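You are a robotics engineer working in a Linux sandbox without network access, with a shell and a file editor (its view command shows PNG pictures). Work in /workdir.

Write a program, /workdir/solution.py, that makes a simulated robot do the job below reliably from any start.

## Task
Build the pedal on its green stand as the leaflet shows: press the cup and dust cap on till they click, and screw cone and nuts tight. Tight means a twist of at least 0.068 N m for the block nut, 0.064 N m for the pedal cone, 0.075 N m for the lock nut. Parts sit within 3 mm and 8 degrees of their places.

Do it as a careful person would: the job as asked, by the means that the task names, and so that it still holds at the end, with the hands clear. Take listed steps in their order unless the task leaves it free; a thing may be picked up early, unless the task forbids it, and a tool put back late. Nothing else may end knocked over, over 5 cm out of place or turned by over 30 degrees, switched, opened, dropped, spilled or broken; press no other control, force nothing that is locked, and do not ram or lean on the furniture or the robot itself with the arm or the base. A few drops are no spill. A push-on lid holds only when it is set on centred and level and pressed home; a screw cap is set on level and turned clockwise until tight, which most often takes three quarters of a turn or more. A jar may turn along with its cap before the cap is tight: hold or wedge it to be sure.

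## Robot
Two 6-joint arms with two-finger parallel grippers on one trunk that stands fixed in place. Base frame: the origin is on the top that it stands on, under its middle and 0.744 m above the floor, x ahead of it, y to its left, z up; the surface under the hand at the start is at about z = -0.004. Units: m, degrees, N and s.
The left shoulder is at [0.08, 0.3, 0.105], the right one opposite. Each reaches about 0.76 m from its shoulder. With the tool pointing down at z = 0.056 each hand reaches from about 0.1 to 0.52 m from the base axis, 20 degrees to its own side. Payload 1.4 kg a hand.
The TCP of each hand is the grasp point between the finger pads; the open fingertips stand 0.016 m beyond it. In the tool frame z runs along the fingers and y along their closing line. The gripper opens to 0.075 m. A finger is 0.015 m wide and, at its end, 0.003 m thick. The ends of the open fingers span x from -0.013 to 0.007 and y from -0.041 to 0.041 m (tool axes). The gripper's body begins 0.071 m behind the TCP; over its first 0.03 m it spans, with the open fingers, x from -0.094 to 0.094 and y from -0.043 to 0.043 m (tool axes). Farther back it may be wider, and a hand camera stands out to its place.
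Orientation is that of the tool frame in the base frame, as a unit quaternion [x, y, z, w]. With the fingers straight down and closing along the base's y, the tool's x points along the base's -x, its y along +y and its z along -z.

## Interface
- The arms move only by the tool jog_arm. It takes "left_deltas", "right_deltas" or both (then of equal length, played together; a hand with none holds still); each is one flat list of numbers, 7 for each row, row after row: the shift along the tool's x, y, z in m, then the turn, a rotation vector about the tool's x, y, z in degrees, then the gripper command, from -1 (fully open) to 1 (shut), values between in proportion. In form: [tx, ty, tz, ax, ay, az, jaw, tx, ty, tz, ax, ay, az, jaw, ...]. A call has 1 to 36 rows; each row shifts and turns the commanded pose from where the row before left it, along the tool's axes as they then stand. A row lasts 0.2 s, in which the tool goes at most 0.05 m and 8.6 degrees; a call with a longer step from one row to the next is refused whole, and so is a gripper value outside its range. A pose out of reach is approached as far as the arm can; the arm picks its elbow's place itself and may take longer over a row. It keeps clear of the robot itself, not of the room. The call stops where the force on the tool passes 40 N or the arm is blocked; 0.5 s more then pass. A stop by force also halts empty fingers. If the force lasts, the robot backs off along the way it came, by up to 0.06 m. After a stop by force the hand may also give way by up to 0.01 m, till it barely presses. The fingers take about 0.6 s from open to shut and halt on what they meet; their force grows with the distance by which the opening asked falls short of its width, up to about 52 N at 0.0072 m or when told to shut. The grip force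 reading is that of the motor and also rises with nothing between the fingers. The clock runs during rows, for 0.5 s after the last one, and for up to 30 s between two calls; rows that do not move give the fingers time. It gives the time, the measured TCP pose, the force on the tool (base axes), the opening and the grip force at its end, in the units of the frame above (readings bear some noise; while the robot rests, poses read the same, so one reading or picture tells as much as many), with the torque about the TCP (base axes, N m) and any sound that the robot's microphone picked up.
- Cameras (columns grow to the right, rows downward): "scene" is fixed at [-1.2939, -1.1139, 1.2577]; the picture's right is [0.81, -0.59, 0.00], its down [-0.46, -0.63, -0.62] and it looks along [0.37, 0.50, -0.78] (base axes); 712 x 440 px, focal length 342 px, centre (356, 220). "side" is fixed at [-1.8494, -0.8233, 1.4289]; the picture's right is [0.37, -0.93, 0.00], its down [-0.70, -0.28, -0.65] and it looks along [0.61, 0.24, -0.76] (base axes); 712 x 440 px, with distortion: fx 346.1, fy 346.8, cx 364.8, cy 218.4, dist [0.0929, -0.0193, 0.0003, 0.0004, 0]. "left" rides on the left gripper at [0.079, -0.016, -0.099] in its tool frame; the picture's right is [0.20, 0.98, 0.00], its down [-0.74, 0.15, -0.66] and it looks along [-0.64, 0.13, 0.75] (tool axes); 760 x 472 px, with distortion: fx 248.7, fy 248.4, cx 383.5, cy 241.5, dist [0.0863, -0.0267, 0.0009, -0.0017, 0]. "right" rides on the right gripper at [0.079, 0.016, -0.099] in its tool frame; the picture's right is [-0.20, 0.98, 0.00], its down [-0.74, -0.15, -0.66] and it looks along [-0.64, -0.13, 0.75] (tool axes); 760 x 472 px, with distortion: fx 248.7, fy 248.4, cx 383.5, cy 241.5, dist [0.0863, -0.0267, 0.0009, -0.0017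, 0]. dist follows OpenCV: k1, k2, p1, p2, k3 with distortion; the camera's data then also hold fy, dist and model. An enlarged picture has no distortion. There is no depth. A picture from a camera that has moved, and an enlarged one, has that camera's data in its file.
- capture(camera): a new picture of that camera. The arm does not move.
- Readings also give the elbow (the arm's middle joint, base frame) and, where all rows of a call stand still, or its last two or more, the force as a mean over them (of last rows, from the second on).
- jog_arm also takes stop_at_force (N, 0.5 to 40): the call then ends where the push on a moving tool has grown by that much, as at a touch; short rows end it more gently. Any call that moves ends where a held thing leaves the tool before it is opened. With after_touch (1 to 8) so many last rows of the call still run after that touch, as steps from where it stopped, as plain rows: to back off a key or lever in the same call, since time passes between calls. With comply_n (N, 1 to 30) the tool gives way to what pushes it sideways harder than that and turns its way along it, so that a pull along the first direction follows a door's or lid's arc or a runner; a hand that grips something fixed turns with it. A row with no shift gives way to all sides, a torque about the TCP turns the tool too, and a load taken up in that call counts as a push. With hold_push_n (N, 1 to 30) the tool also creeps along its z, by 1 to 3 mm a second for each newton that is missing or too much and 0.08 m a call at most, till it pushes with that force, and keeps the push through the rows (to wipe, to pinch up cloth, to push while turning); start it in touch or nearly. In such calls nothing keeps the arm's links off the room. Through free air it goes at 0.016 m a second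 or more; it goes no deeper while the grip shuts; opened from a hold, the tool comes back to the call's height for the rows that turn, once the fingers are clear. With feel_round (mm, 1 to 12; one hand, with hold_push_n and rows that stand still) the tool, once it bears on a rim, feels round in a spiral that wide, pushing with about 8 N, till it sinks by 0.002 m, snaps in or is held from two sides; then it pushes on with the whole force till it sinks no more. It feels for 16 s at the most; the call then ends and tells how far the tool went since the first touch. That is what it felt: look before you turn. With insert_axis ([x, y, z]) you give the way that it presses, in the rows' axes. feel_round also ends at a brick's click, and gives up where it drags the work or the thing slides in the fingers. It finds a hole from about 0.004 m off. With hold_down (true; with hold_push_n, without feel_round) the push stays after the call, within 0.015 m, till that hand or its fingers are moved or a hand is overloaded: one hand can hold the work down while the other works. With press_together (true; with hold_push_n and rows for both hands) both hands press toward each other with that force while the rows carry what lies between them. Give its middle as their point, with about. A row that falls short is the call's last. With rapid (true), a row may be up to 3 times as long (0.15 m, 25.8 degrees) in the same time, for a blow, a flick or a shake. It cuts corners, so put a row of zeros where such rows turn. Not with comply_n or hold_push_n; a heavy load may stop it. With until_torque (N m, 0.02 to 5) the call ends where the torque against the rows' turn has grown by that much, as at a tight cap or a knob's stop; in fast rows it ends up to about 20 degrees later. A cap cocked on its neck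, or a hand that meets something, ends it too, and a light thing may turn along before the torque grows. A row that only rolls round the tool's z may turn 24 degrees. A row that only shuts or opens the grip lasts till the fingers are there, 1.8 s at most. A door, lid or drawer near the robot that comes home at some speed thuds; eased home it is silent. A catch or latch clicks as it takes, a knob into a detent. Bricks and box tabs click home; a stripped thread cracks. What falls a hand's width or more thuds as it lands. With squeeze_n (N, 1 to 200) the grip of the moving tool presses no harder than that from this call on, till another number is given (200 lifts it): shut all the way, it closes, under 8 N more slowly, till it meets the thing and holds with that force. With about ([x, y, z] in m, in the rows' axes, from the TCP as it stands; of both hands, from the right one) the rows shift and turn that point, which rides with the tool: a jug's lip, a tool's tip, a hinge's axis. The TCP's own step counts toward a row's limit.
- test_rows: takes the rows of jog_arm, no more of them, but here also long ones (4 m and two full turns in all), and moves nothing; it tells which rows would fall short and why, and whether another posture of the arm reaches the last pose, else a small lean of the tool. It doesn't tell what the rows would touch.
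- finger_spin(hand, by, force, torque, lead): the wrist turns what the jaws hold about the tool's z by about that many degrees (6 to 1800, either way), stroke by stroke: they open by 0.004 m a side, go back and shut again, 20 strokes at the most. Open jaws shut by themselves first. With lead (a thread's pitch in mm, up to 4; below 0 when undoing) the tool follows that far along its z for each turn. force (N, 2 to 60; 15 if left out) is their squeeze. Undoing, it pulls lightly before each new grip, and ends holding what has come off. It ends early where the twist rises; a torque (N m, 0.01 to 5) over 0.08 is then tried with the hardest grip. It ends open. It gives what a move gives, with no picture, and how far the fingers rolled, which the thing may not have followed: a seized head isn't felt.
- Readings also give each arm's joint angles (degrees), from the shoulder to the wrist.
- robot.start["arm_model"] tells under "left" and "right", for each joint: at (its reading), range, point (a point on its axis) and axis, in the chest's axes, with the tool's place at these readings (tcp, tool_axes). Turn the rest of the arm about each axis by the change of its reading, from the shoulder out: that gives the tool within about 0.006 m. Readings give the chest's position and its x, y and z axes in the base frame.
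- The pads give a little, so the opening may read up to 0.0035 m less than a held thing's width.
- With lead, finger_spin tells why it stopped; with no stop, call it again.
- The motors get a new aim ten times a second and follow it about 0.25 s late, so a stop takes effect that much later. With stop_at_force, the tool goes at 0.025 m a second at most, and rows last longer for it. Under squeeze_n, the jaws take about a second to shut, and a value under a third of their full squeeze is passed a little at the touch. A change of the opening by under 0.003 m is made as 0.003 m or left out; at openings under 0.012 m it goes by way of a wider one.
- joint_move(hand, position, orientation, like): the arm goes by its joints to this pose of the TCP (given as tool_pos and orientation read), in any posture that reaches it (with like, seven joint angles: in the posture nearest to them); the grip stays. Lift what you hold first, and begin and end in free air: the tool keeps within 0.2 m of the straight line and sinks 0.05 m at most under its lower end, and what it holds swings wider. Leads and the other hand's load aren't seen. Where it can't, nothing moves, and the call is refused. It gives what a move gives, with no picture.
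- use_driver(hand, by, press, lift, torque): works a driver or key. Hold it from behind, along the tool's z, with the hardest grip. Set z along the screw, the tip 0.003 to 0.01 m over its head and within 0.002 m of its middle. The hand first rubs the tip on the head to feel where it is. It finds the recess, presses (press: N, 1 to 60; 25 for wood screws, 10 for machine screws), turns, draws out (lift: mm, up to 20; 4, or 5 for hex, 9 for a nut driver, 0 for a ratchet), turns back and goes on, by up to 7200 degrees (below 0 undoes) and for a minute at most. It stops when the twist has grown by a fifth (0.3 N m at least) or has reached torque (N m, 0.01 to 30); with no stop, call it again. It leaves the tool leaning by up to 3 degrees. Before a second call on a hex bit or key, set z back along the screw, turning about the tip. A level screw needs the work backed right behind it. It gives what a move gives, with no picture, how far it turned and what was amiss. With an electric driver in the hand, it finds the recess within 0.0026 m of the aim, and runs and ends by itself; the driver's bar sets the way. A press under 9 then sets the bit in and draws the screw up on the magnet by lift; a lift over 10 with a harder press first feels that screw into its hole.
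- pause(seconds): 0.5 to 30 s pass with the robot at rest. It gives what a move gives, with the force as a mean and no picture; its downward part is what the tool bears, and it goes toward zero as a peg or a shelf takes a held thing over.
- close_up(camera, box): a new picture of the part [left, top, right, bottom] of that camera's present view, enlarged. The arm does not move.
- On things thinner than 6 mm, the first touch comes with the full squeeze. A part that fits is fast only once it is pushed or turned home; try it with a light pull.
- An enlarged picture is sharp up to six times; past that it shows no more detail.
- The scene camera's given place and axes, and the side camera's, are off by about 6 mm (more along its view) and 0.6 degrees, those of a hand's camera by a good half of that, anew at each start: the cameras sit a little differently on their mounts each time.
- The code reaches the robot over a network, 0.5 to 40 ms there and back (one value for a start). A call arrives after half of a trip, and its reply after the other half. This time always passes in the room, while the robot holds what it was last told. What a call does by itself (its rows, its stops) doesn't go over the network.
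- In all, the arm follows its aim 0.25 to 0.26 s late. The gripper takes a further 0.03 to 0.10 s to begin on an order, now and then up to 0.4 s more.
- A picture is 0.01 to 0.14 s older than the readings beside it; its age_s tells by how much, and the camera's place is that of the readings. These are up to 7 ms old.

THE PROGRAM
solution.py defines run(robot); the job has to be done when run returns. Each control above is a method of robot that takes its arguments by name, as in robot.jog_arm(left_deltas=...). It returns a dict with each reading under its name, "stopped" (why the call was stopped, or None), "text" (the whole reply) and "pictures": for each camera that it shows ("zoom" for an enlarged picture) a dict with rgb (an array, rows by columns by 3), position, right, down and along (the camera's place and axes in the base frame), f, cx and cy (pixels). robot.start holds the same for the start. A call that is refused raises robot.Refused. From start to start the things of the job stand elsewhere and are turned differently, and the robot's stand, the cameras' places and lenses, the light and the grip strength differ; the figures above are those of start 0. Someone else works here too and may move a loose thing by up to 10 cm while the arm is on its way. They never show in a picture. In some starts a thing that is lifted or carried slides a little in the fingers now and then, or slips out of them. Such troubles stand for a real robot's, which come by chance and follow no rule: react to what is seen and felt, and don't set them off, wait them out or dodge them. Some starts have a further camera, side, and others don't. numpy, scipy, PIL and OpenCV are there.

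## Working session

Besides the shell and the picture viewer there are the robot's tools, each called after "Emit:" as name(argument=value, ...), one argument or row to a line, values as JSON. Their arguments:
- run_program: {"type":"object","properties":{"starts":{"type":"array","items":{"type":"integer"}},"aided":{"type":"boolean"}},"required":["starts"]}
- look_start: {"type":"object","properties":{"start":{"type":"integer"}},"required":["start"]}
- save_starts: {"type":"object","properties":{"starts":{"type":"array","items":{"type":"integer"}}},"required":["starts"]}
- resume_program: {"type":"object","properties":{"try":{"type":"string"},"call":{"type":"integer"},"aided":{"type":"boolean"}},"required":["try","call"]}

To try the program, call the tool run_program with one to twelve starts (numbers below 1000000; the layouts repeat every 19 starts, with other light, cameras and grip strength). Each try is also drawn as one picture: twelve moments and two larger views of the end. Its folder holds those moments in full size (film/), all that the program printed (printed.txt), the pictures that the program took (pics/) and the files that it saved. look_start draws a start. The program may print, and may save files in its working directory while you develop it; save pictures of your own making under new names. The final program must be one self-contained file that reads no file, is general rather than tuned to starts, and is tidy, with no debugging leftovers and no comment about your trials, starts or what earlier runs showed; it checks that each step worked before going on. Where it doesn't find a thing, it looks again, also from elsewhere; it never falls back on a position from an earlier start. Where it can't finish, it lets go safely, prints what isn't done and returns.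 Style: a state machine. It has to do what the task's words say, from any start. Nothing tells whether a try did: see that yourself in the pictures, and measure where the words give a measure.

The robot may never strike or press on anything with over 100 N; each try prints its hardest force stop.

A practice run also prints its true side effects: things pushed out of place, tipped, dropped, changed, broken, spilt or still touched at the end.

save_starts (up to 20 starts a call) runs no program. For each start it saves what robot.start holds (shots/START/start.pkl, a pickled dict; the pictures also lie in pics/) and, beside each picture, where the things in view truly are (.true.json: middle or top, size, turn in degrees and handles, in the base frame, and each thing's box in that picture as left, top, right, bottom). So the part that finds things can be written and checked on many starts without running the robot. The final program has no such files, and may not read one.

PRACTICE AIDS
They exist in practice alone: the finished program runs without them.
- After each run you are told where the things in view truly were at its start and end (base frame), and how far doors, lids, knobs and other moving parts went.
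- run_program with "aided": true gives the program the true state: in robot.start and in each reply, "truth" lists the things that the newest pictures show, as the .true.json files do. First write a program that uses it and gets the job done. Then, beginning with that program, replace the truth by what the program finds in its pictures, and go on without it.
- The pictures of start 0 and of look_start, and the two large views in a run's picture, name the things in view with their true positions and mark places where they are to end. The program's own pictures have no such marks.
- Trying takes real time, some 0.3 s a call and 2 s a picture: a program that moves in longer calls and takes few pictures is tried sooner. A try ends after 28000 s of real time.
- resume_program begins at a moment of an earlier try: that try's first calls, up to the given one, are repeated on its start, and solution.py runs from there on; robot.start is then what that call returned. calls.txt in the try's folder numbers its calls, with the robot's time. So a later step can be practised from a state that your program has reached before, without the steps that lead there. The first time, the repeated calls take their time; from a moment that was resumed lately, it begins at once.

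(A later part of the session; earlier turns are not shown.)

Emit:
run_program(
  starts=[248,249,250,251,252,253,254,255,257,258,259,261],
)

```text
start 248: the program ran to its end; ended at 3378 s after 2448 calls; force stops 0; side effects: none; picture: runs/044_start248/film.png
truly, at the start (base frame, m): chrome barrel middle [0.472, 0.167, 0.048], turned -132.0 degrees; tread block middle [0.251, 0.126, 0.048], turned 143.0 degrees; tread block middle [0.514, 0.403, 0.036], turned -154.0 degrees; end plate middle [0.425, 0.257, 0.018], turned -132.0 degrees; ball cage middle [0.281, -0.044, 0.018], turned -132.0 degrees; block nut middle [0.504, 0.307, 0.017], turned -132.0 degrees; block nut middle [0.467, 0.34, 0.017], turned -132.0 degrees; pedal cup middle [0.424, 0.036, 0.015], turned -12.0 degrees; pedal cone middle [0.241, -0.089, 0.017], turned -132.0 degrees; dust cap middle [0.124, -0.118, 0.009], turned 42.0 degrees; pedal stand middle [0.358, 0.115, 0.09], turned -132.0 degrees; rubber-block footpedal board middle [0.358, 0.115, 0.009], turned -132.0 degrees; leaflet middle [0.556, -0.057, 0.128], turned -125.0 degrees; green work shorts middle [0.724, 0.481, 0.029], its own corners (two of the hem, then the upper outer ends) [[0.762, 0.508, -0.003], [0.66, 0.588, -0.003], [0.59, 0.51, 0.001], [0.683, 0.391, -0.002]], the middle of its top edge [0.654, 0.516, -0.003], 18% lying open; sprung saddle board middle [0.343, 0.129, -0.278], turned -132.0 degrees
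truly, at the end (base frame, m): chrome barrel middle [0.358, 0.115, 0.104], turned -140.0 degrees; tread block middle [0.376, 0.134, 0.104], turned 137.0 degrees; tread block middle [0.341, 0.096, 0.104], turned -132.0 degrees; end plate middle [0.358, 0.115, 0.145], turned -133.0 degrees; ball cage middle [0.358, 0.116, 0.15], turned -97.0 degrees; copper washer middle [0.358, 0.116, 0.163], turned -105.0 degrees; block nut middle [0.341, 0.096, 0.15], turned 109.0 degrees; block nut middle [0.376, 0.135, 0.15], turned -67.0 degrees; pedal cup middle [0.359, 0.115, 0.148], turned 2.0 degrees; lock nut middle [0.359, 0.115, 0.168], turned -133.0 degrees; dust cap middle [0.359, 0.115, 0.163], turned 115.0 degrees; pedal stand middle [0.359, 0.115, 0.09], turned -132.0 degrees; rubber-block footpedal board middle [0.358, 0.115, 0.009], turned -132.0 degrees; leaflet middle [0.556, -0.057, 0.128], turned -125.0 degrees
The barrel is in place.
The tread block is in place.
PUT_ON: the tread block has slid in the fingers
The tread block is in place.
PICK: the left arm has fallen short
The end plate is in place.
The block nut is in place.
The block nut is in place.
FIX: the fingers are not on the cup
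The cup is in place.
The ball cage is in place.
The cone is in place.
The washer is in place.
The lock nut is in place.
The dust cap is in place.
The pedal is built.

start 249: the program ran to its end; ended at 3162 s after 2147 calls; force stops 0; side effects: none; picture: runs/044_start249/film.png
truly, at the start (base frame, m): chrome barrel middle [0.444, 0.179, 0.052], turned -129.0 degrees; tread block middle [0.271, 0.16, 0.052], turned 14.0 degrees; tread block middle [0.548, 0.23, 0.052], turned 169.0 degrees; end plate middle [0.392, 0.265, 0.022], turned -129.0 degrees; ball cage middle [0.267, -0.044, 0.022], turned -129.0 degrees; block nut middle [0.467, 0.32, 0.021], turned -129.0 degrees; block nut middle [0.428, 0.351, 0.021], turned -129.0 degrees; pedal cup middle [0.34, 0.012, 0.018], turned -109.0 degrees; dust cap middle [0.065, -0.055, 0.013], turned -95.0 degrees; pedal stand middle [0.333, 0.12, 0.094], turned -129.0 degrees; rubber-block footpedal board middle [0.333, 0.12, 0.012], turned -129.0 degrees; leaflet middle [0.54, -0.08, 0.132], turned -125.0 degrees; green work shorts middle [0.675, 0.508, 0.033], its own corners (two of the hem, then the upper outer ends) [[0.712, 0.537, 0.001], [0.605, 0.61, 0.001], [0.54, 0.528, 0.005], [0.64, 0.416, 0.002]], the middle of its top edge [0.603, 0.539, 0.001], 18% lying open; nose spring middle [0.171, -0.173, -0.256], turned -129.0 degrees; sprung saddle board middle [0.318, 0.132, -0.275], turned -129.0 degrees; spring cup middle [0.214, -0.118, -0.274], turned -129.0 degrees
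truly, at the end (base frame, m): chrome barrel middle [0.333, 0.12, 0.108], turned -148.0 degrees; tread block middle [0.349, 0.14, 0.107], turned 51.0 degrees; tread block middle [0.316, 0.1, 0.107], turned 140.0 degrees; end plate middle [0.333, 0.12, 0.149], turned -130.0 degrees; block nut middle [0.35, 0.14, 0.153], turned 48.0 degrees; block nut middle [0.316, 0.1, 0.153], turned 97.0 degrees; pedal cup middle [0.333, 0.12, 0.152], turned -127.0 degrees; dust cap middle [0.333, 0.12, 0.167], turned 161.0 degrees; pedal stand middle [0.333, 0.12, 0.094], turned -130.0 degrees; rubber-block footpedal board middle [0.333, 0.12, 0.012], turned -129.0 degrees; leaflet middle [0.54, -0.08, 0.132], turned -125.0 degrees
The barrel is in place.
The tread block is in place.
The tread block is in place.
The end plate is in place.
The block nut is in place.
The block nut is in place.
The cup is in place.
The ball cage is in place.
The cone is in place.
The washer is in place.
FIX: the left arm was stopped: stopped in row 5 (left hand): the held thing left the tool; the commanded pose is now the measured one
The lock nut is in place.
The dust cap is in place.
The pedal is built.

start 250: the program ran to its end; ended at 3135 s after 2136 calls; force stops 0; side effects: none; picture: runs/044_start250/film.png
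truly, at the start (base frame, m): chrome barrel middle [0.38, 0.237, 0.044], turned -84.0 degrees; tread block middle [0.397, 0.283, 0.044], turned -32.0 degrees; tread block middle [0.239, 0.413, 0.032], turned 178.0 degrees; end plate middle [0.282, 0.262, 0.014], turned -84.0 degrees; ball cage middle [0.409, -0.046, 0.014], turned -84.0 degrees; block nut middle [0.297, 0.355, 0.013], turned -84.0 degrees; pedal cup middle [0.435, 0.062, 0.011], turned 106.0 degrees; pedal cone middle [0.415, -0.106, 0.014], turned -84.0 degrees; dust cap middle [0.529, -0.087, 0.005], turned 173.0 degrees; pedal stand middle [0.342, 0.118, 0.086], turned -84.0 degrees; rubber-block footpedal board middle [0.342, 0.118, 0.005], turned -84.0 degrees; leaflet middle [0.632, 0.047, 0.124], turned -87.0 degrees; green work shorts middle [0.315, 0.634, 0.025], its own corners (two of the hem, then the upper outer ends) [[0.32, 0.68, -0.007], [0.192, 0.658, -0.007], [0.204, 0.555, -0.003], [0.354, 0.544, -0.006]], the middle of its top edge [0.242, 0.606, -0.007], 18% lying open
truly, at the end (base frame, m): chrome barrel middle [0.342, 0.118, 0.1], turned -92.0 degrees; tread block middle [0.339, 0.143, 0.1], turned -86.0 degrees; tread block middle [0.344, 0.091, 0.1], turned 5.0 degrees; end plate middle [0.342, 0.118, 0.141], turned -85.0 degrees; ball cage middle [0.342, 0.117, 0.146], turned -77.0 degrees; copper washer middle [0.342, 0.117, 0.159], turned -69.0 degrees; block nut middle [0.34, 0.143, 0.146], turned 149.0 degrees; block nut middle [0.344, 0.092, 0.146], turned 96.0 degrees; pedal cup middle [0.342, 0.117, 0.144], turned 155.0 degrees; pedal cone middle [0.342, 0.117, 0.153], turned -53.0 degrees; dust cap middle [0.342, 0.117, 0.159], turned -117.0 degrees; pedal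 stand middle [0.342, 0.117, 0.086], turned -85.0 degrees; rubber-block footpedal board middle [0.342, 0.117, 0.005], turned -84.0 degrees
The barrel is in place.
The tread block is in place.
The tread block is in place.
The end plate is in place.
The block nut is in place.
The block nut is in place.
The cup is in place.
The ball cage is in place.
The cone is in place.
The washer is in place.
The lock nut is in place.
The dust cap is in place.
The pedal is built.

start 251: the program ran to its end; ended at 2896 s after 1987 calls; force stops 0; side effects: none; picture: runs/044_start251/film.png
truly, at the start (base frame, m): chrome barrel middle [0.353, 0.174, 0.046], turned -98.0 degrees; tread block middle [0.186, 0.045, 0.046], turned -156.0 degrees; tread block middle [0.378, 0.329, 0.046], turned 38.0 degrees; end plate middle [0.264, 0.222, 0.016], turned -98.0 degrees; block nut middle [0.302, 0.307, 0.015], turned -98.0 degrees; pedal cup middle [0.369, -0.04, 0.013], turned -167.0 degrees; dust cap middle [0.235, -0.227, 0.007], turned 177.0 degrees; leaflet middle [0.574, 0.111, 0.126], turned -104.0 degrees; pedal stand middle [0.287, 0.067, 0.088], turned -98.0 degrees; rubber-block footpedal board middle [0.287, 0.067, 0.007], turned -98.0 degrees; green work shorts middle [0.386, 0.574, 0.027], its own corners (two of the hem, then the upper outer ends) [[0.403, 0.618, -0.005], [0.274, 0.628, -0.005], [0.26, 0.524, -0.001], [0.403, 0.478, -0.004]], the middle of its top edge [0.309, 0.565, -0.005], 18% lying open
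truly, at the end (base frame, m): chrome barrel middle [0.287, 0.067, 0.102], turned -96.0 degrees; tread block middle [0.283, 0.041, 0.102], turned 173.0 degrees; tread block middle [0.291, 0.092, 0.102], turned -98.0 degrees; end plate middle [0.287, 0.067, 0.143], turned -99.0 degrees; ball cage middle [0.288, 0.067, 0.148], turned -86.0 degrees; copper washer middle [0.287, 0.068, 0.161], turned -78.0 degrees; block nut middle [0.283, 0.042, 0.148], turned 128.0 degrees; block nut middle [0.291, 0.093, 0.148], turned -80.0 degrees; pedal cup middle [0.287, 0.067, 0.146], turned 142.0 degrees; pedal cone middle [0.287, 0.067, 0.155], turned -66.0 degrees; lock nut middle [0.287, 0.067, 0.166], turned -65.0 degrees; dust cap middle [0.287, 0.067, 0.161], turned -162.0 degrees; pedal stand middle [0.287, 0.067, 0.088], turned -99.0 degrees; rubber-block footpedal board middle [0.287, 0.067, 0.007], turned -98.0 degrees; leaflet middle [0.574, 0.111, 0.126], turned -104.0 degrees
The barrel is in place.
The tread block is in place.
The tread block is in place.
The end plate is in place.
The block nut is in place.
The block nut is in place.
The cup is in place.
The ball cage is in place.
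The cone is in place.
The washer is in place.
The lock nut is in place.
The dust cap is in place.
The pedal is built.

start 252: the program ran to its end; ended at 3190 s after 2250 calls; force stops 0; side effects: none; picture: runs/044_start252/film.png
truly, at the start (base frame, m): chrome barrel middle [0.47, 0.156, 0.044], turned -125.0 degrees; tread block middle [0.518, 0.156, 0.044], turned 11.0 degrees; tread block middle [0.602, 0.317, 0.032], turned -49.0 degrees; end plate middle [0.412, 0.239, 0.015], turned -125.0 degrees; ball cage middle [0.305, -0.077, 0.014], turned -125.0 degrees; block nut middle [0.485, 0.298, 0.014], turned -125.0 degrees; block nut middle [0.444, 0.327, 0.014], turned -125.0 degrees; pedal cup middle [0.473, 0.06, 0.011], turned 65.0 degrees; pedal cone middle [0.27, -0.125, 0.014], turned -125.0 degrees; dust cap middle [0.192, -0.123, 0.017], turned 140.0 degrees; pedal stand middle [0.362, 0.091, 0.087], turned -125.0 degrees; rubber-block footpedal board middle [0.362, 0.091, 0.005], turned -125.0 degrees; leaflet middle [0.546, -0.129, 0.125], turned -124.0 degrees; green work shorts middle [0.682, 0.497, 0.026], its own corners (two of the hem, then the upper outer ends) [[0.717, 0.528, -0.006], [0.607, 0.596, -0.006], [0.547, 0.51, -0.002], [0.653, 0.403, -0.005]], the middle of its top edge [0.609, 0.524, -0.006], 18% lying open
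truly, at the end (base frame, m): chrome barrel middle [0.361, 0.091, 0.1], turned -128.0 degrees; tread block middle [0.347, 0.07, 0.1], turned 55.0 degrees; tread block middle [0.376, 0.112, 0.1], turned -128.0 degrees; end plate middle [0.362, 0.092, 0.142], turned -127.0 degrees; block nut middle [0.346, 0.07, 0.146], turned 126.0 degrees; block nut middle [0.377, 0.112, 0.146], turned 93.0 degrees; pedal cup middle [0.362, 0.091, 0.145], turned 52.0 degrees; dust cap middle [0.362, 0.091, 0.16], turned -167.0 degrees; pedal stand middle [0.362, 0.091, 0.087], turned -126.0 degrees; rubber-block footpedal board middle [0.362, 0.091, 0.005], turned -125.0 degrees; leaflet middle [0.546, -0.129, 0.125], turned -124.0 degrees
The barrel is in place.
The tread block is in place.
The tread block is in place.
The end plate is in place.
The block nut is in place.
The block nut is in place.
The cup is in place.
The ball cage is in place.
The cone is in place.
The washer is in place.
The lock nut is in place.
The dust cap is in place.
The pedal is built.

start 253: the program ran to its end; ended at 3268 s after 2227 calls; force stops 1, the hardest at 40 N; side effects: none; picture: runs/044_start253/film.png
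truly, at the start (base frame, m): chrome barrel middle [0.454, 0.168, 0.051], turned -140.0 degrees; tread block middle [0.386, 0.198, 0.051], turned -49.0 degrees; tread block middle [0.406, 0.415, 0.013], turned -139.0 degrees; end plate middle [0.419, 0.263, 0.022], turned -140.0 degrees; block nut middle [0.503, 0.302, 0.021], turned -140.0 degrees; block nut middle [0.471, 0.34, 0.021], turned -140.0 degrees; dust cap middle [0.113, -0.037, 0.024], turned 130.0 degrees; pedal stand middle [0.334, 0.131, 0.094], turned -140.0 degrees; rubber-block footpedal board middle [0.334, 0.131, 0.012], turned -140.0 degrees; leaflet middle [0.469, -0.125, 0.132], turned -133.0 degrees; green work shorts middle [0.744, 0.446, 0.033], its own corners (two of the hem, then the upper outer ends) [[0.785, 0.468, 0.001], [0.694, 0.561, 0.001], [0.615, 0.492, 0.005], [0.692, 0.363, 0.001]], the middle of its top edge [0.679, 0.491, 0.001], 18% lying open
truly, at the end (base frame, m): chrome barrel middle [0.334, 0.132, 0.107], turned -163.0 degrees; tread block middle [0.353, 0.149, 0.107], turned -50.0 degrees; tread block middle [0.314, 0.115, 0.107], turned 40.0 degrees; end plate middle [0.334, 0.132, 0.148], turned -140.0 degrees; block nut middle [0.314, 0.115, 0.153], turned 102.0 degrees; block nut middle [0.354, 0.149, 0.153], turned -74.0 degrees; pedal cup middle [0.334, 0.132, 0.152], turned -25.0 degrees; dust cap middle [0.334, 0.132, 0.166], turned -173.0 degrees; pedal stand middle [0.334, 0.132, 0.094], turned -140.0 degrees; leaflet middle [0.469, -0.125, 0.132], turned -133.0 degrees; rubber-block footpedal board middle [0.334, 0.131, 0.012], turned -140.0 degrees
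The barrel is in place.
The tread block is in place.
The tread block is in place.
The end plate is in place.
FIX: the left arm was stopped: stopped in row 10 (left hand): the force on the tool passed its limit at 40 N (the readings are from after the stop); the commanded pose is now the measured one
The block nut is in place.
The block nut is in place.
The cup is in place.
The ball cage is in place.
The cone is in place.
The washer is in place.
The lock nut is in place.
The dust cap is in place.
The pedal is built.

start 254: the program ran to its end; ended at 3253 s after 2296 calls; force stops 1, the hardest at 40 N; side effects: none; picture: runs/044_start254/film.png
truly, at the start (base frame, m): chrome barrel middle [0.426, 0.172, 0.042], turned -122.0 degrees; tread block middle [0.261, 0.186, 0.042], turned 52.0 degrees; tread block middle [0.524, 0.282, 0.042], turned 127.0 degrees; end plate middle [0.363, 0.252, 0.013], turned -122.0 degrees; ball cage middle [0.277, -0.071, 0.012], turned -122.0 degrees; block nut middle [0.431, 0.315, 0.012], turned -122.0 degrees; block nut middle [0.389, 0.341, 0.012], turned -122.0 degrees; pedal cup middle [0.361, -0.009, 0.009], turned -24.0 degrees; pedal cone middle [0.245, -0.122, 0.012], turned -122.0 degrees; dust cap middle [0.064, -0.152, 0.003], turned -72.0 degrees; pedal stand middle [0.323, 0.1, 0.085], turned -122.0 degrees; rubber-block footpedal board middle [0.323, 0.1, 0.003], turned -122.0 degrees; green work shorts middle [0.615, 0.527, 0.024], its own corners (two of the hem, then the upper outer ends) [[0.647, 0.56, -0.008], [0.533, 0.62, -0.008], [0.479, 0.531, -0.004], [0.592, 0.431, -0.007]], the middle of its top edge [0.54, 0.549, -0.008], 18% lying open; leaflet middle [0.531, -0.046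, 0.123], turned -119.0 degrees; nose spring middle [0.197, -0.21, -0.266], turned -122.0 degrees; spring cup middle [0.234, -0.15, -0.283], turned -122.0 degrees
truly, at the end (base frame, m): chrome barrel middle [0.323, 0.1, 0.098], turned -122.0 degrees; tread block middle [0.309, 0.078, 0.098], turned 59.0 degrees; tread block middle [0.337, 0.122, 0.098], turned 56.0 degrees; end plate middle [0.323, 0.1, 0.14], turned -122.0 degrees; block nut middle [0.309, 0.078, 0.144], turned 72.0 degrees; block nut middle [0.337, 0.122, 0.144], turned -90.0 degrees; pedal cup middle [0.323, 0.1, 0.143], turned 9.0 degrees; dust cap middle [0.323, 0.1, 0.158], turned -110.0 degrees; pedal stand middle [0.323, 0.1, 0.085], turned -122.0 degrees; rubber-block footpedal board middle [0.323, 0.1, 0.003], turned -122.0 degrees; leaflet middle [0.531, -0.046, 0.123], turned -119.0 degrees
The barrel is in place.
The tread block is in place.
The tread block is in place.
The end plate is in place.
The block nut is in place.
The block nut is in place.
The cup is in place.
The ball cage is in place.
The cone is in place.
The washer is in place.
The lock nut is in place.
The dust cap is in place.
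The pedal is built.

start 255: the program ran to its end; ended at 1857 s after 1206 calls; force stops 0; side effects: none; picture: runs/044_start255/film.png
truly, at the start (base frame, m): chrome barrel middle [0.592, 0.045, 0.045], turned -168.0 degrees; tread block middle [0.649, 0.104, 0.045], turned -156.0 degrees; tread block middle [0.778, 0.184, 0.005], turned 86.0 degrees; end plate middle [0.606, 0.145, 0.015], turned -168.0 degrees; copper washer middle [0.353, 0.085, 0.015], turned -168.0 degrees; block nut middle [0.689, 0.189, 0.015], turned -168.0 degrees; pedal cup middle [0.372, -0.003, 0.016], turned -168.0 degrees; dust cap middle [0.182, -0.046, 0.006], turned -107.0 degrees; pedal stand middle [0.469, 0.069, 0.088], turned -168.0 degrees; rubber-block footpedal board middle [0.469, 0.069, 0.006], turned -168.0 degrees; leaflet middle [0.572, -0.158, 0.126], turned -169.0 degrees
truly, at the end (base frame, m): chrome barrel middle [0.47, 0.069, 0.101], turned 167.0 degrees; tread block middle [0.495, 0.074, 0.101], turned -79.0 degrees; tread block middle [0.445, 0.064, 0.101], turned 12.0 degrees; end plate middle [0.47, 0.069, 0.142], turned -167.0 degrees; ball cage middle [0.314, -0.015, 0.015], turned -168.0 degrees; copper washer middle [0.353, 0.085, 0.015], turned -168.0 degrees; block nut middle [0.7, 0.14, 0.015], turned -168.0 degrees; block nut middle [0.495, 0.075, 0.151], turned -110.0 degrees; pedal cup middle [0.373, -0.003, 0.016], turned -168.0 degrees; pedal cone middle [0.255, -0.028, 0.015], turned -168.0 degrees; lock nut middle [0.295, 0.072, 0.014], turned -168.0 degrees; dust cap middle [0.182, -0.046, 0.006], turned -107.0 degrees; pedal stand middle [0.47, 0.069, 0.088], turned -168.0 degrees; leaflet middle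 [0.572, -0.158, 0.126], turned -169.0 degrees; rubber-block footpedal board middle [0.469, 0.069, 0.006], turned -168.0 degrees
The barrel is in place.
PICK: the left arm cannot reach
PUT_ON: the tread block does not slide down
PUT_ON: the tread block does not slide down
PUT_ON: the tread block does not slide down
The tread block is in place.
PICK: no arm can take the tread block
The tread block is in place.
PICK: no arm can take the end plate
The end plate is in place.
FIX: the left arm cannot swing round the block nut
FIX: the left arm cannot reach
FIX: the left arm cannot reach
FIX: the left arm has fallen short
FIX: the left arm cannot reach
FIX: the left arm cannot reach
FIX: the left arm cannot reach
FIX: the left arm cannot reach
FIX: the left arm cannot reach
FIX: the left arm cannot reach
FIX: the left arm cannot reach
FIX: the left arm cannot reach
FIX: the left arm cannot reach
FIX: the left arm cannot reach
Not done: block nut, block nut, cup, ball cage, cone, washer, lock nut, dust cap

start 257: the program ran to its end; ended at 3212 s after 2315 calls; force stops 0; side effects: none; picture: runs/044_start257/film.png
truly, at the start (base frame, m): chrome barrel middle [0.45, 0.164, 0.051], turned -123.0 degrees; tread block middle [0.369, 0.296, 0.051], turned 173.0 degrees; tread block middle [0.55, 0.216, 0.051], turned -1.0 degrees; end plate middle [0.389, 0.245, 0.022], turned -123.0 degrees; ball cage middle [0.296, -0.076, 0.021], turned -123.0 degrees; block nut middle [0.459, 0.307, 0.021], turned -123.0 degrees; block nut middle [0.417, 0.334, 0.021], turned -123.0 degrees; pedal cup middle [0.314, -0.006, 0.018], turned 6.0 degrees; pedal cone middle [0.263, -0.126, 0.021], turned -123.0 degrees; dust cap middle [0.218, -0.112, 0.024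], turned -56.0 degrees; pedal stand middle [0.346, 0.094, 0.094], turned -123.0 degrees; rubber-block footpedal board middle [0.346, 0.094, 0.012], turned -123.0 degrees; leaflet middle [0.529, -0.101, 0.132], turned -124.0 degrees; green work shorts middle [0.648, 0.514, 0.033], its own corners (two of the hem, then the upper outer ends) [[0.681, 0.547, 0.001], [0.568, 0.609, 0.001], [0.511, 0.521, 0.005], [0.622, 0.419, 0.001]], the middle of its top edge [0.573, 0.538, 0.001], 18% lying open; nose spring middle [0.213, -0.213, -0.257], turned -123.0 degrees; spring cup middle [0.251, -0.154, -0.274], turned -123.0 degrees
truly, at the end (base frame, m): chrome barrel middle [0.347, 0.093, 0.107], turned -130.0 degrees; tread block middle [0.361, 0.115, 0.107], turned 56.0 degrees; tread block middle [0.332, 0.071, 0.107], turned -33.0 degrees; end plate middle [0.346, 0.093, 0.148], turned -122.0 degrees; block nut middle [0.332, 0.072, 0.153], turned 171.0 degrees; block nut middle [0.361, 0.115, 0.153], turned -63.0 degrees; pedal cup middle [0.346, 0.094, 0.152], turned -19.0 degrees; dust cap middle [0.346, 0.094, 0.166], turned -38.0 degrees; pedal stand middle [0.346, 0.094, 0.094], turned -123.0 degrees; rubber-block footpedal board middle [0.346, 0.094, 0.012], turned -123.0 degrees; leaflet middle [0.529, -0.101, 0.132], turned -124.0 degrees
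The barrel is in place.
The tread block is in place.
The tread block is in place.
The end plate is in place.
The block nut is in place.
The block nut is in place.
The cup is in place.
The ball cage is in place.
The cone is in place.
The washer is in place.
The lock nut is in place.
The dust cap is in place.
The pedal is built.

start 258: the program ran to its end; ended at 3271 s after 2205 calls; force stops 0; side effects: none; picture: runs/044_start258/film.png
truly, at the start (base frame, m): chrome barrel middle [0.48, 0.168, 0.051], turned -140.0 degrees; tread block middle [0.318, 0.2, 0.051], turned -75.0 degrees; tread block middle [0.614, 0.316, 0.039], turned 111.0 degrees; end plate middle [0.445, 0.263, 0.022], turned -140.0 degrees; block nut middle [0.529, 0.303, 0.021], turned -140.0 degrees; block nut middle [0.497, 0.341, 0.021], turned -140.0 degrees; pedal cup middle [0.38, 0.027, 0.018], turned 136.0 degrees; pedal stand middle [0.36, 0.132, 0.094], turned -140.0 degrees; rubber-block footpedal board middle [0.36, 0.132, 0.012], turned -140.0 degrees; leaflet middle [0.512, -0.118, 0.132], turned -138.0 degrees; green work shorts middle [0.769, 0.447, 0.033], its own corners (two of the hem, then the upper outer ends) [[0.811, 0.469, 0.001], [0.72, 0.561, 0.001], [0.641, 0.493, 0.005], [0.718, 0.364, 0.001]], the middle of its top edge [0.705, 0.491, 0.001], 18% lying open; sprung saddle board middle [0.347, 0.147, -0.275], turned -140.0 degrees
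truly, at the end (base frame, m): chrome barrel middle [0.359, 0.133, 0.107], turned -123.0 degrees; tread block middle [0.379, 0.149, 0.107], turned -52.0 degrees; tread block middle [0.34, 0.115, 0.107], turned 130.0 degrees; end plate middle [0.36, 0.133, 0.148], turned -141.0 degrees; copper washer middle [0.36, 0.133, 0.167], turned -104.0 degrees; block nut middle [0.34, 0.116, 0.153], turned 119.0 degrees; block nut middle [0.38, 0.149, 0.153], turned 103.0 degrees; pedal cup middle [0.36, 0.133, 0.152], turned 144.0 degrees; pedal cone middle [0.36, 0.133, 0.161], turned -112.0 degrees; lock nut middle [0.36, 0.133, 0.171], turned -110.0 degrees; dust cap middle [0.36, 0.133, 0.166], turned -122.0 degrees; pedal stand middle [0.36, 0.133, 0.094], turned -140.0 degrees; rubber-block footpedal board middle [0.36, 0.132, 0.012], turned -140.0 degrees; leaflet middle [0.512, -0.118, 0.132], turned -138.0 degrees
The barrel is in place.
The tread block is in place.
The tread block is in place.
The end plate is in place.
The block nut is in place.
The block nut is in place.
The cup is in place.
The ball cage is in place.
The cone is in place.
The washer is in place.
The lock nut is in place.
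The dust cap is in place.
The pedal is built.

start 259: the program ran to its end; ended at 9664 s after 3631 calls; force stops 0; side effects: none; picture: runs/044_start259/film.png
truly, at the start (base frame, m): chrome barrel middle [0.587, -0.122, 0.05], turned 177.0 degrees; tread block middle [0.641, 0.025, 0.05], turned -36.0 degrees; tread block middle [0.808, 0.02, 0.038], turned 60.0 degrees; end plate middle [0.628, -0.029, 0.02], turned 177.0 degrees; block nut middle [0.716, -0.059, 0.019], turned 177.0 degrees; block nut middle [0.719, -0.01, 0.019], turned 177.0 degrees; pedal cup middle [0.418, -0.171, 0.017], turned -9.0 degrees; dust cap middle [0.169, 0.012, 0.011], turned 89.0 degrees; leaflet middle [0.385, -0.328, 0.131], turned -172.0 degrees; pedal stand middle [0.475, -0.065, 0.092], turned 177.0 degrees; rubber-block footpedal board middle [0.475, -0.065, 0.011], turned 177.0 degrees
truly, at the end (base frame, m): chrome barrel middle [0.475, -0.065, 0.106], turned 176.0 degrees; tread block middle [0.501, -0.067, 0.106], turned -94.0 degrees; tread block middle [0.808, 0.02, 0.038], turned 60.0 degrees; end plate middle [0.628, -0.029, 0.02], turned 177.0 degrees; ball cage middle [0.302, -0.105, 0.02], turned 177.0 degrees; copper washer middle [0.368, -0.019, 0.02], turned 177.0 degrees; block nut middle [0.716, -0.059, 0.019], turned 177.0 degrees; block nut middle [0.719, -0.01, 0.019], turned 177.0 degrees; pedal cup middle [0.418, -0.171, 0.017], turned -9.0 degrees; pedal cone middle [0.243, -0.102, 0.02], turned 177.0 degrees; lock nut middle [0.308, -0.015, 0.019], turned 177.0 degrees; dust cap middle [0.169, 0.012, 0.011], turned 89.0 degrees; leaflet middle [0.385, -0.328, 0.131], turned -172.0 degrees; pedal stand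 middle [0.475, -0.065, 0.092], turned 177.0 degrees; rubber-block footpedal board middle [0.475, -0.065, 0.011], turned 177.0 degrees
The barrel is in place.
The tread block is in place.
PICK: no arm can take the tread block
PICK: no arm can take the tread block
FIND: the tread block is nowhere to be seen
FIND: the tread block is nowhere to be seen
FIND: the right arm has fallen short
FIND: the left arm has fallen short
FIND: the right arm has fallen short
FIND: the tread block is nowhere to be seen
Not done: tread block, end plate, block nut, block nut, cup, ball cage, cone, washer, lock nut, dust cap

start 261: the program ran to its end; ended at 4241 s after 3276 calls; force stops 2, the hardest at 48 N; side effects: none; picture: runs/044_start261/film.png
truly, at the start (base frame, m): chrome barrel middle [0.349, 0.173, 0.042], turned -98.0 degrees; tread block middle [0.195, 0.029, 0.042], turned -152.0 degrees; tread block middle [0.475, 0.264, 0.004], turned 75.0 degrees; end plate middle [0.26, 0.221, 0.013], turned -98.0 degrees; block nut middle [0.297, 0.307, 0.012], turned -98.0 degrees; pedal cup middle [0.37, -0.039, 0.009], turned 67.0 degrees; dust cap middle [0.38, -0.173, 0.003], turned 71.0 degrees; pedal stand middle [0.283, 0.066, 0.085], turned -98.0 degrees; rubber-block footpedal board middle [0.283, 0.066, 0.003], turned -98.0 degrees; green work shorts middle [0.381, 0.574, 0.024], its own corners (two of the hem, then the upper outer ends) [[0.398, 0.617, -0.008], [0.269, 0.627, -0.008], [0.255, 0.523, -0.004], [0.398, 0.477, -0.007]], the middle of its top edge [0.304, 0.564, -0.008], 18% lying open; leaflet middle [0.548, 0.031, 0.123], turned -96.0 degrees
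truly, at the end (base frame, m): chrome barrel middle [0.284, 0.066, 0.098], turned -103.0 degrees; tread block middle [0.288, 0.092, 0.098], turned 171.0 degrees; tread block middle [0.28, 0.04, 0.098], turned 172.0 degrees; end plate middle [0.283, 0.066, 0.14], turned -98.0 degrees; ball cage middle [0.283, 0.067, 0.145], turned -90.0 degrees; copper washer middle [0.283, 0.067, 0.158], turned -82.0 degrees; block nut middle [0.28, 0.041, 0.144], turned 164.0 degrees; block nut middle [0.287, 0.092, 0.144], turned -80.0 degrees; pedal cup middle [0.283, 0.066, 0.143], turned 21.0 degrees; pedal cone middle [0.283, 0.066, 0.152], turned -83.0 degrees; lock nut middle [0.283, 0.066, 0.162], turned -83.0 degrees; dust cap middle [0.256, 0.084, 0.035], turned -100.0 degrees; pedal stand middle [0.283, 0.066, 0.085], turned -99.0 degrees; rubber-block footpedal board middle [0.283, 0.066, 0.003], turned -98.0 degrees; leaflet middle [0.548, 0.031, 0.123], turned -96.0 degrees
The barrel is in place.
The tread block is in place.
The tread block is in place.
The end plate is in place.
The block nut is in place.
The block nut is in place.
The cup is in place.
The ball cage is in place.
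The cone is in place.
The washer is in place.
The lock nut is in place.
PUT_ON: the right arm has fallen short
PUT_ON: the dust cap does not go on
PUT_ON: the dust cap does not go on
PUT_ON: the dust cap does not go on
PUT_ON: the dust cap does not go on
FIX: the dust cap does not show on the pedal
The dust cap is in place.
The pedal is built.
```

```bash
cd /workdir; ls runs/044_start261 | grep -v "^v[0-9]" | head -50; grep -n "lock nut is in place\|NEXT_STEP" runs/044_start261/log.txt | tail -3; wc -l runs/044_start261/log.txt; cat dev/lg
```

```text
calls.txt
ck102.pkl
ck1130.pkl
ck1262.pkl
ck1345.pkl
ck1591.pkl
ck1661.pkl
ck1915.pkl
ck2034.pkl
ck217.pkl
ck2294.pkl
ck2532.pkl
ck2758.pkl
ck283.pkl
ck2956.pkl
ck3198.pkl
ck407.pkl
ck486.pkl
ck774.pkl
film
film.png
log.txt
pics
printed.txt
solution.py
views.pkl
1406:[1661 2512s 4742w 419c p406] == NEXT_STEP washer
1657:[1915 2941s 5649w 463c p455] == NEXT_STEP lock nut
3055:[3266 4226s 8596w 734c p898] == NEXT_STEP dust cap
3057 runs/044_start261/log.txt
#!/bin/bash
# lg RUN [grep -v pattern]: compact log
grep -v "${2:-^$}" /workdir/runs/$1/log.txt | sed -E 's/in hand.*//; s/ +/ /g; s/\[ /[/g; s/ \]/]/g; s/([0-9]\.[0-9])[0-9]( |\])/\1\2/g; s/ left / l /; s/ right / r /'
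```

View /workdir/runs/044_start261/film.png

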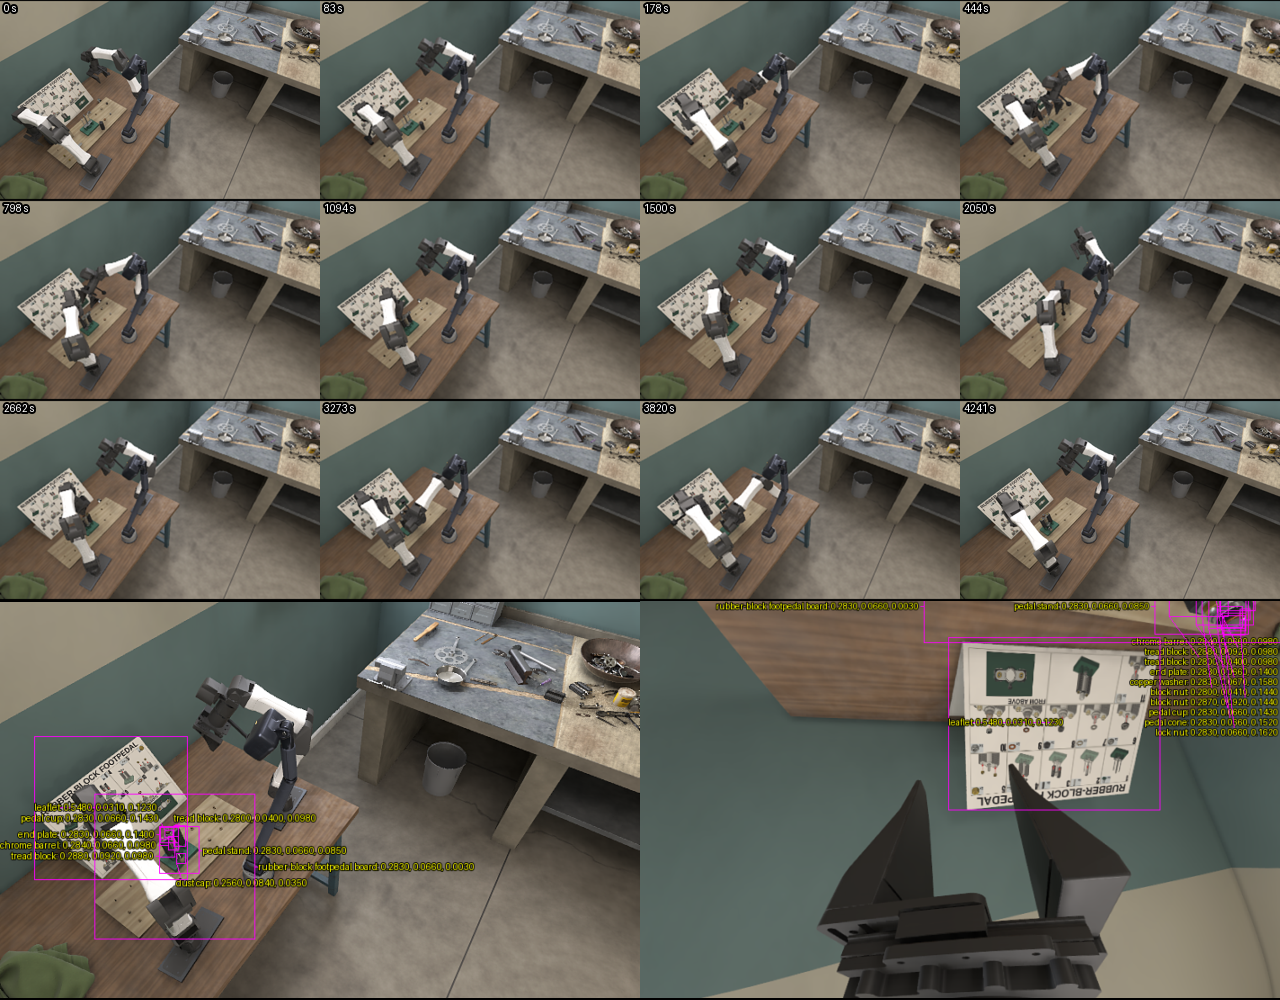

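```bash
cd /workdir; dev/lg 044_start261 | sed -n '1657,3057p' | grep -n "==\|!!\|heard\|stopped\|push\|pressing" | cut -c1-220 | head -80
```

```text
1:[1915 2941s 5649w 463c p455] == NEXT_STEP lock nut
2:[1915 2941s 5649w 463c p455] == DECIDE dust cap
3:[1915 2941s 5649w 463c p455] == PICK dust cap
13:[1952 2988s 5693w 470c p462] == PUT_ON dust cap
74:[2030 3065s 5929w 485c p483] == RECOVER dust cap
75:[2034 3070s 5947w 485c p483] == DECIDE dust cap
76:[2034 3070s 5947w 485c p483] == PUT_ON dust cap
359:[2285 3291s 6681w 540c p572] == RECOVER dust cap
362:[2294 3308s 6709w 541c p573] == DECIDE dust cap
363:[2294 3308s 6709w 541c p573] == PUT_ON dust cap
636:[2528 3511s 7303w 591c p659] == RECOVER dust cap
637:[2532 3516s 7307w 591c p659] == DECIDE dust cap
638:[2532 3516s 7307w 591c p659] == PUT_ON dust cap
897:[2754 3705s 7651w 634c p742] == RECOVER dust cap
898:[2758 3710s 7656w 634c p742] == DECIDE dust cap
899:[2758 3710s 7656w 634c p742] == PUT_ON dust cap
1139:[2943 3871s 8096w 678c p819] == RECOVER dust cap
1144:[2956 3904s 8145w 682c p821] == DECIDE dust cap
1145:[2956 3904s 8145w 682c p821] == PUT_ON dust cap
1297: !! 3135 jog_arm {'heard': 'thud'}
1298:[3136 4068s 8360w 715c p875] == CHECK dust cap
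1305:[3138 4068s 8362w 716c p877] == FIX dust cap
1306: pressing l lean 11.999999999999986 45.0
1322: push 4 [0.3 -0.2 -0.4] [-1.0, -0.5, 2.8] 0.0 None
1323: push 8 [-0.7 -1.8 -3.7] [-0.4, -0.5, 5.6] 0.0 None
1324: push 12 [-0.3 -2.1 -4.1] [-0.9, 0.5, 7.3] 0.0 None
1325: push 16 [-0.4 -2.4 -4.5] [1.3, 0.1, 13.2] 0.0 None
1326: push 20 [-0.1 -2.6 -4.9] [0.6, -1.6, 17.8] 0.0 None
1327: push 24 [-0.3 -2.3 -5.4] [-1.0, -0.1, 17.7] 0.0 None
1328: push 28 [-0.5 -2.7 -6.6] [-1.6, -0.7, 22.0] 0.0 None
1329: push 32 [-0.6 -2.8 -10.3] [-0.8, 0.9, 24.0] 0.0 None
1330: push 36 [-0.7 -2.9 -10.8] [-2.8, 1.7, 26.1] 0.0 None
1331: push 40 [-0.2 -3.2 -11.1] [-1.1, 1.7, 30.3] 0.0 None
1332: push 44 [-0.5 -2.8 -11.6] [-3.2, 0.7, 33.0] 0.0 None
1333: push 48 [-0.2 -3.0 -12.0] [-1.8, 2.6, 36.8] 0.0 None
1334: !! 3182 jog_arm {'stopped': 'stopped in row 3 (left hand): the force on the tool passed its limit at 48 N (the readings are from after the stop); the commanded pose is now the measured one'}
1335: push 52 [0.3 -3.0 -4.1] [0.0, -0.1, 6.6] 0.0 stopped in row 3 (left hand): the force on the tool passed its limit at 48 N (the readings are from after the stop); the commanded pose is now the measured one
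1343:[3187 4130s 8465w 722c p884] == RECOVER dust cap
1348:[3198 4147s 8478w 726c p886] == DECIDE dust cap
1349:[3198 4147s 8478w 726c p886] == CHECK dust cap
1360:[3208 4158s 8488w 727c p890] == FIX dust cap
1361: pressing l lean 11.999999999999986 45.0
1377: push 4 [-0.0 -0.0 -0.4] [-0.4, 1.8, 0.7] 0.0 None
1378: push 8 [-0.6 -0.4 -2.5] [0.1, -0.4, 6.7] 0.0 None
1379: push 12 [-0.5 -0.5 -3.0] [0.6, 0.1, 10.2] 0.0 None
1380: push 16 [-0.4 -0.8 -3.3] [-0.1, 1.1, 12.5] 0.0 None
1381: push 20 [-0.2 -0.9 -3.8] [-0.7, 1.9, 17.1] 0.0 None
1382: push 24 [-0.4 -0.7 -4.2] [0.8, -1.2, 21.7] 0.0 None
1383: push 28 [-0.3 -1.2 -5.4] [-0.7, 1.4, 22.4] 0.0 None
1384: push 32 [-0.5 -1.3 -8.9] [0.5, -0.1, 25.8] 0.0 None
1385: push 36 [-0.6 -1.1 -9.5] [-1.0, 0.8, 28.1] 0.0 None
1386: push 40 [-0.2 -1.4 -10.0] [1.2, -1.2, 32.3] 0.0 None
1387: push 44 [-0.2 -1.5 -10.3] [-0.1, 1.7, 34.2] 0.0 None
1388: push 48 [-0.1 -1.6 -10.7] [-0.3, 1.9, 37.4] 0.0 None
1389: !! 3257 jog_arm {'stopped': 'stopped in row 3 (left hand): the force on the tool passed its limit at 47 N (the readings are from after the stop); the commanded pose is now the measured one'}
1390: push 52 [-1.0 -0.1 -2.8] [-0.9, 0.7, 6.1] 0.0 stopped in row 3 (left hand): the force on the tool passed its limit at 47 N (the readings are from after the stop); the commanded pose is now the measured one
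1399:[3266 4226s 8596w 734c p898] == NEXT_STEP dust cap
1400:[3266 4226s 8596w 734c p898] == FINISH 
```

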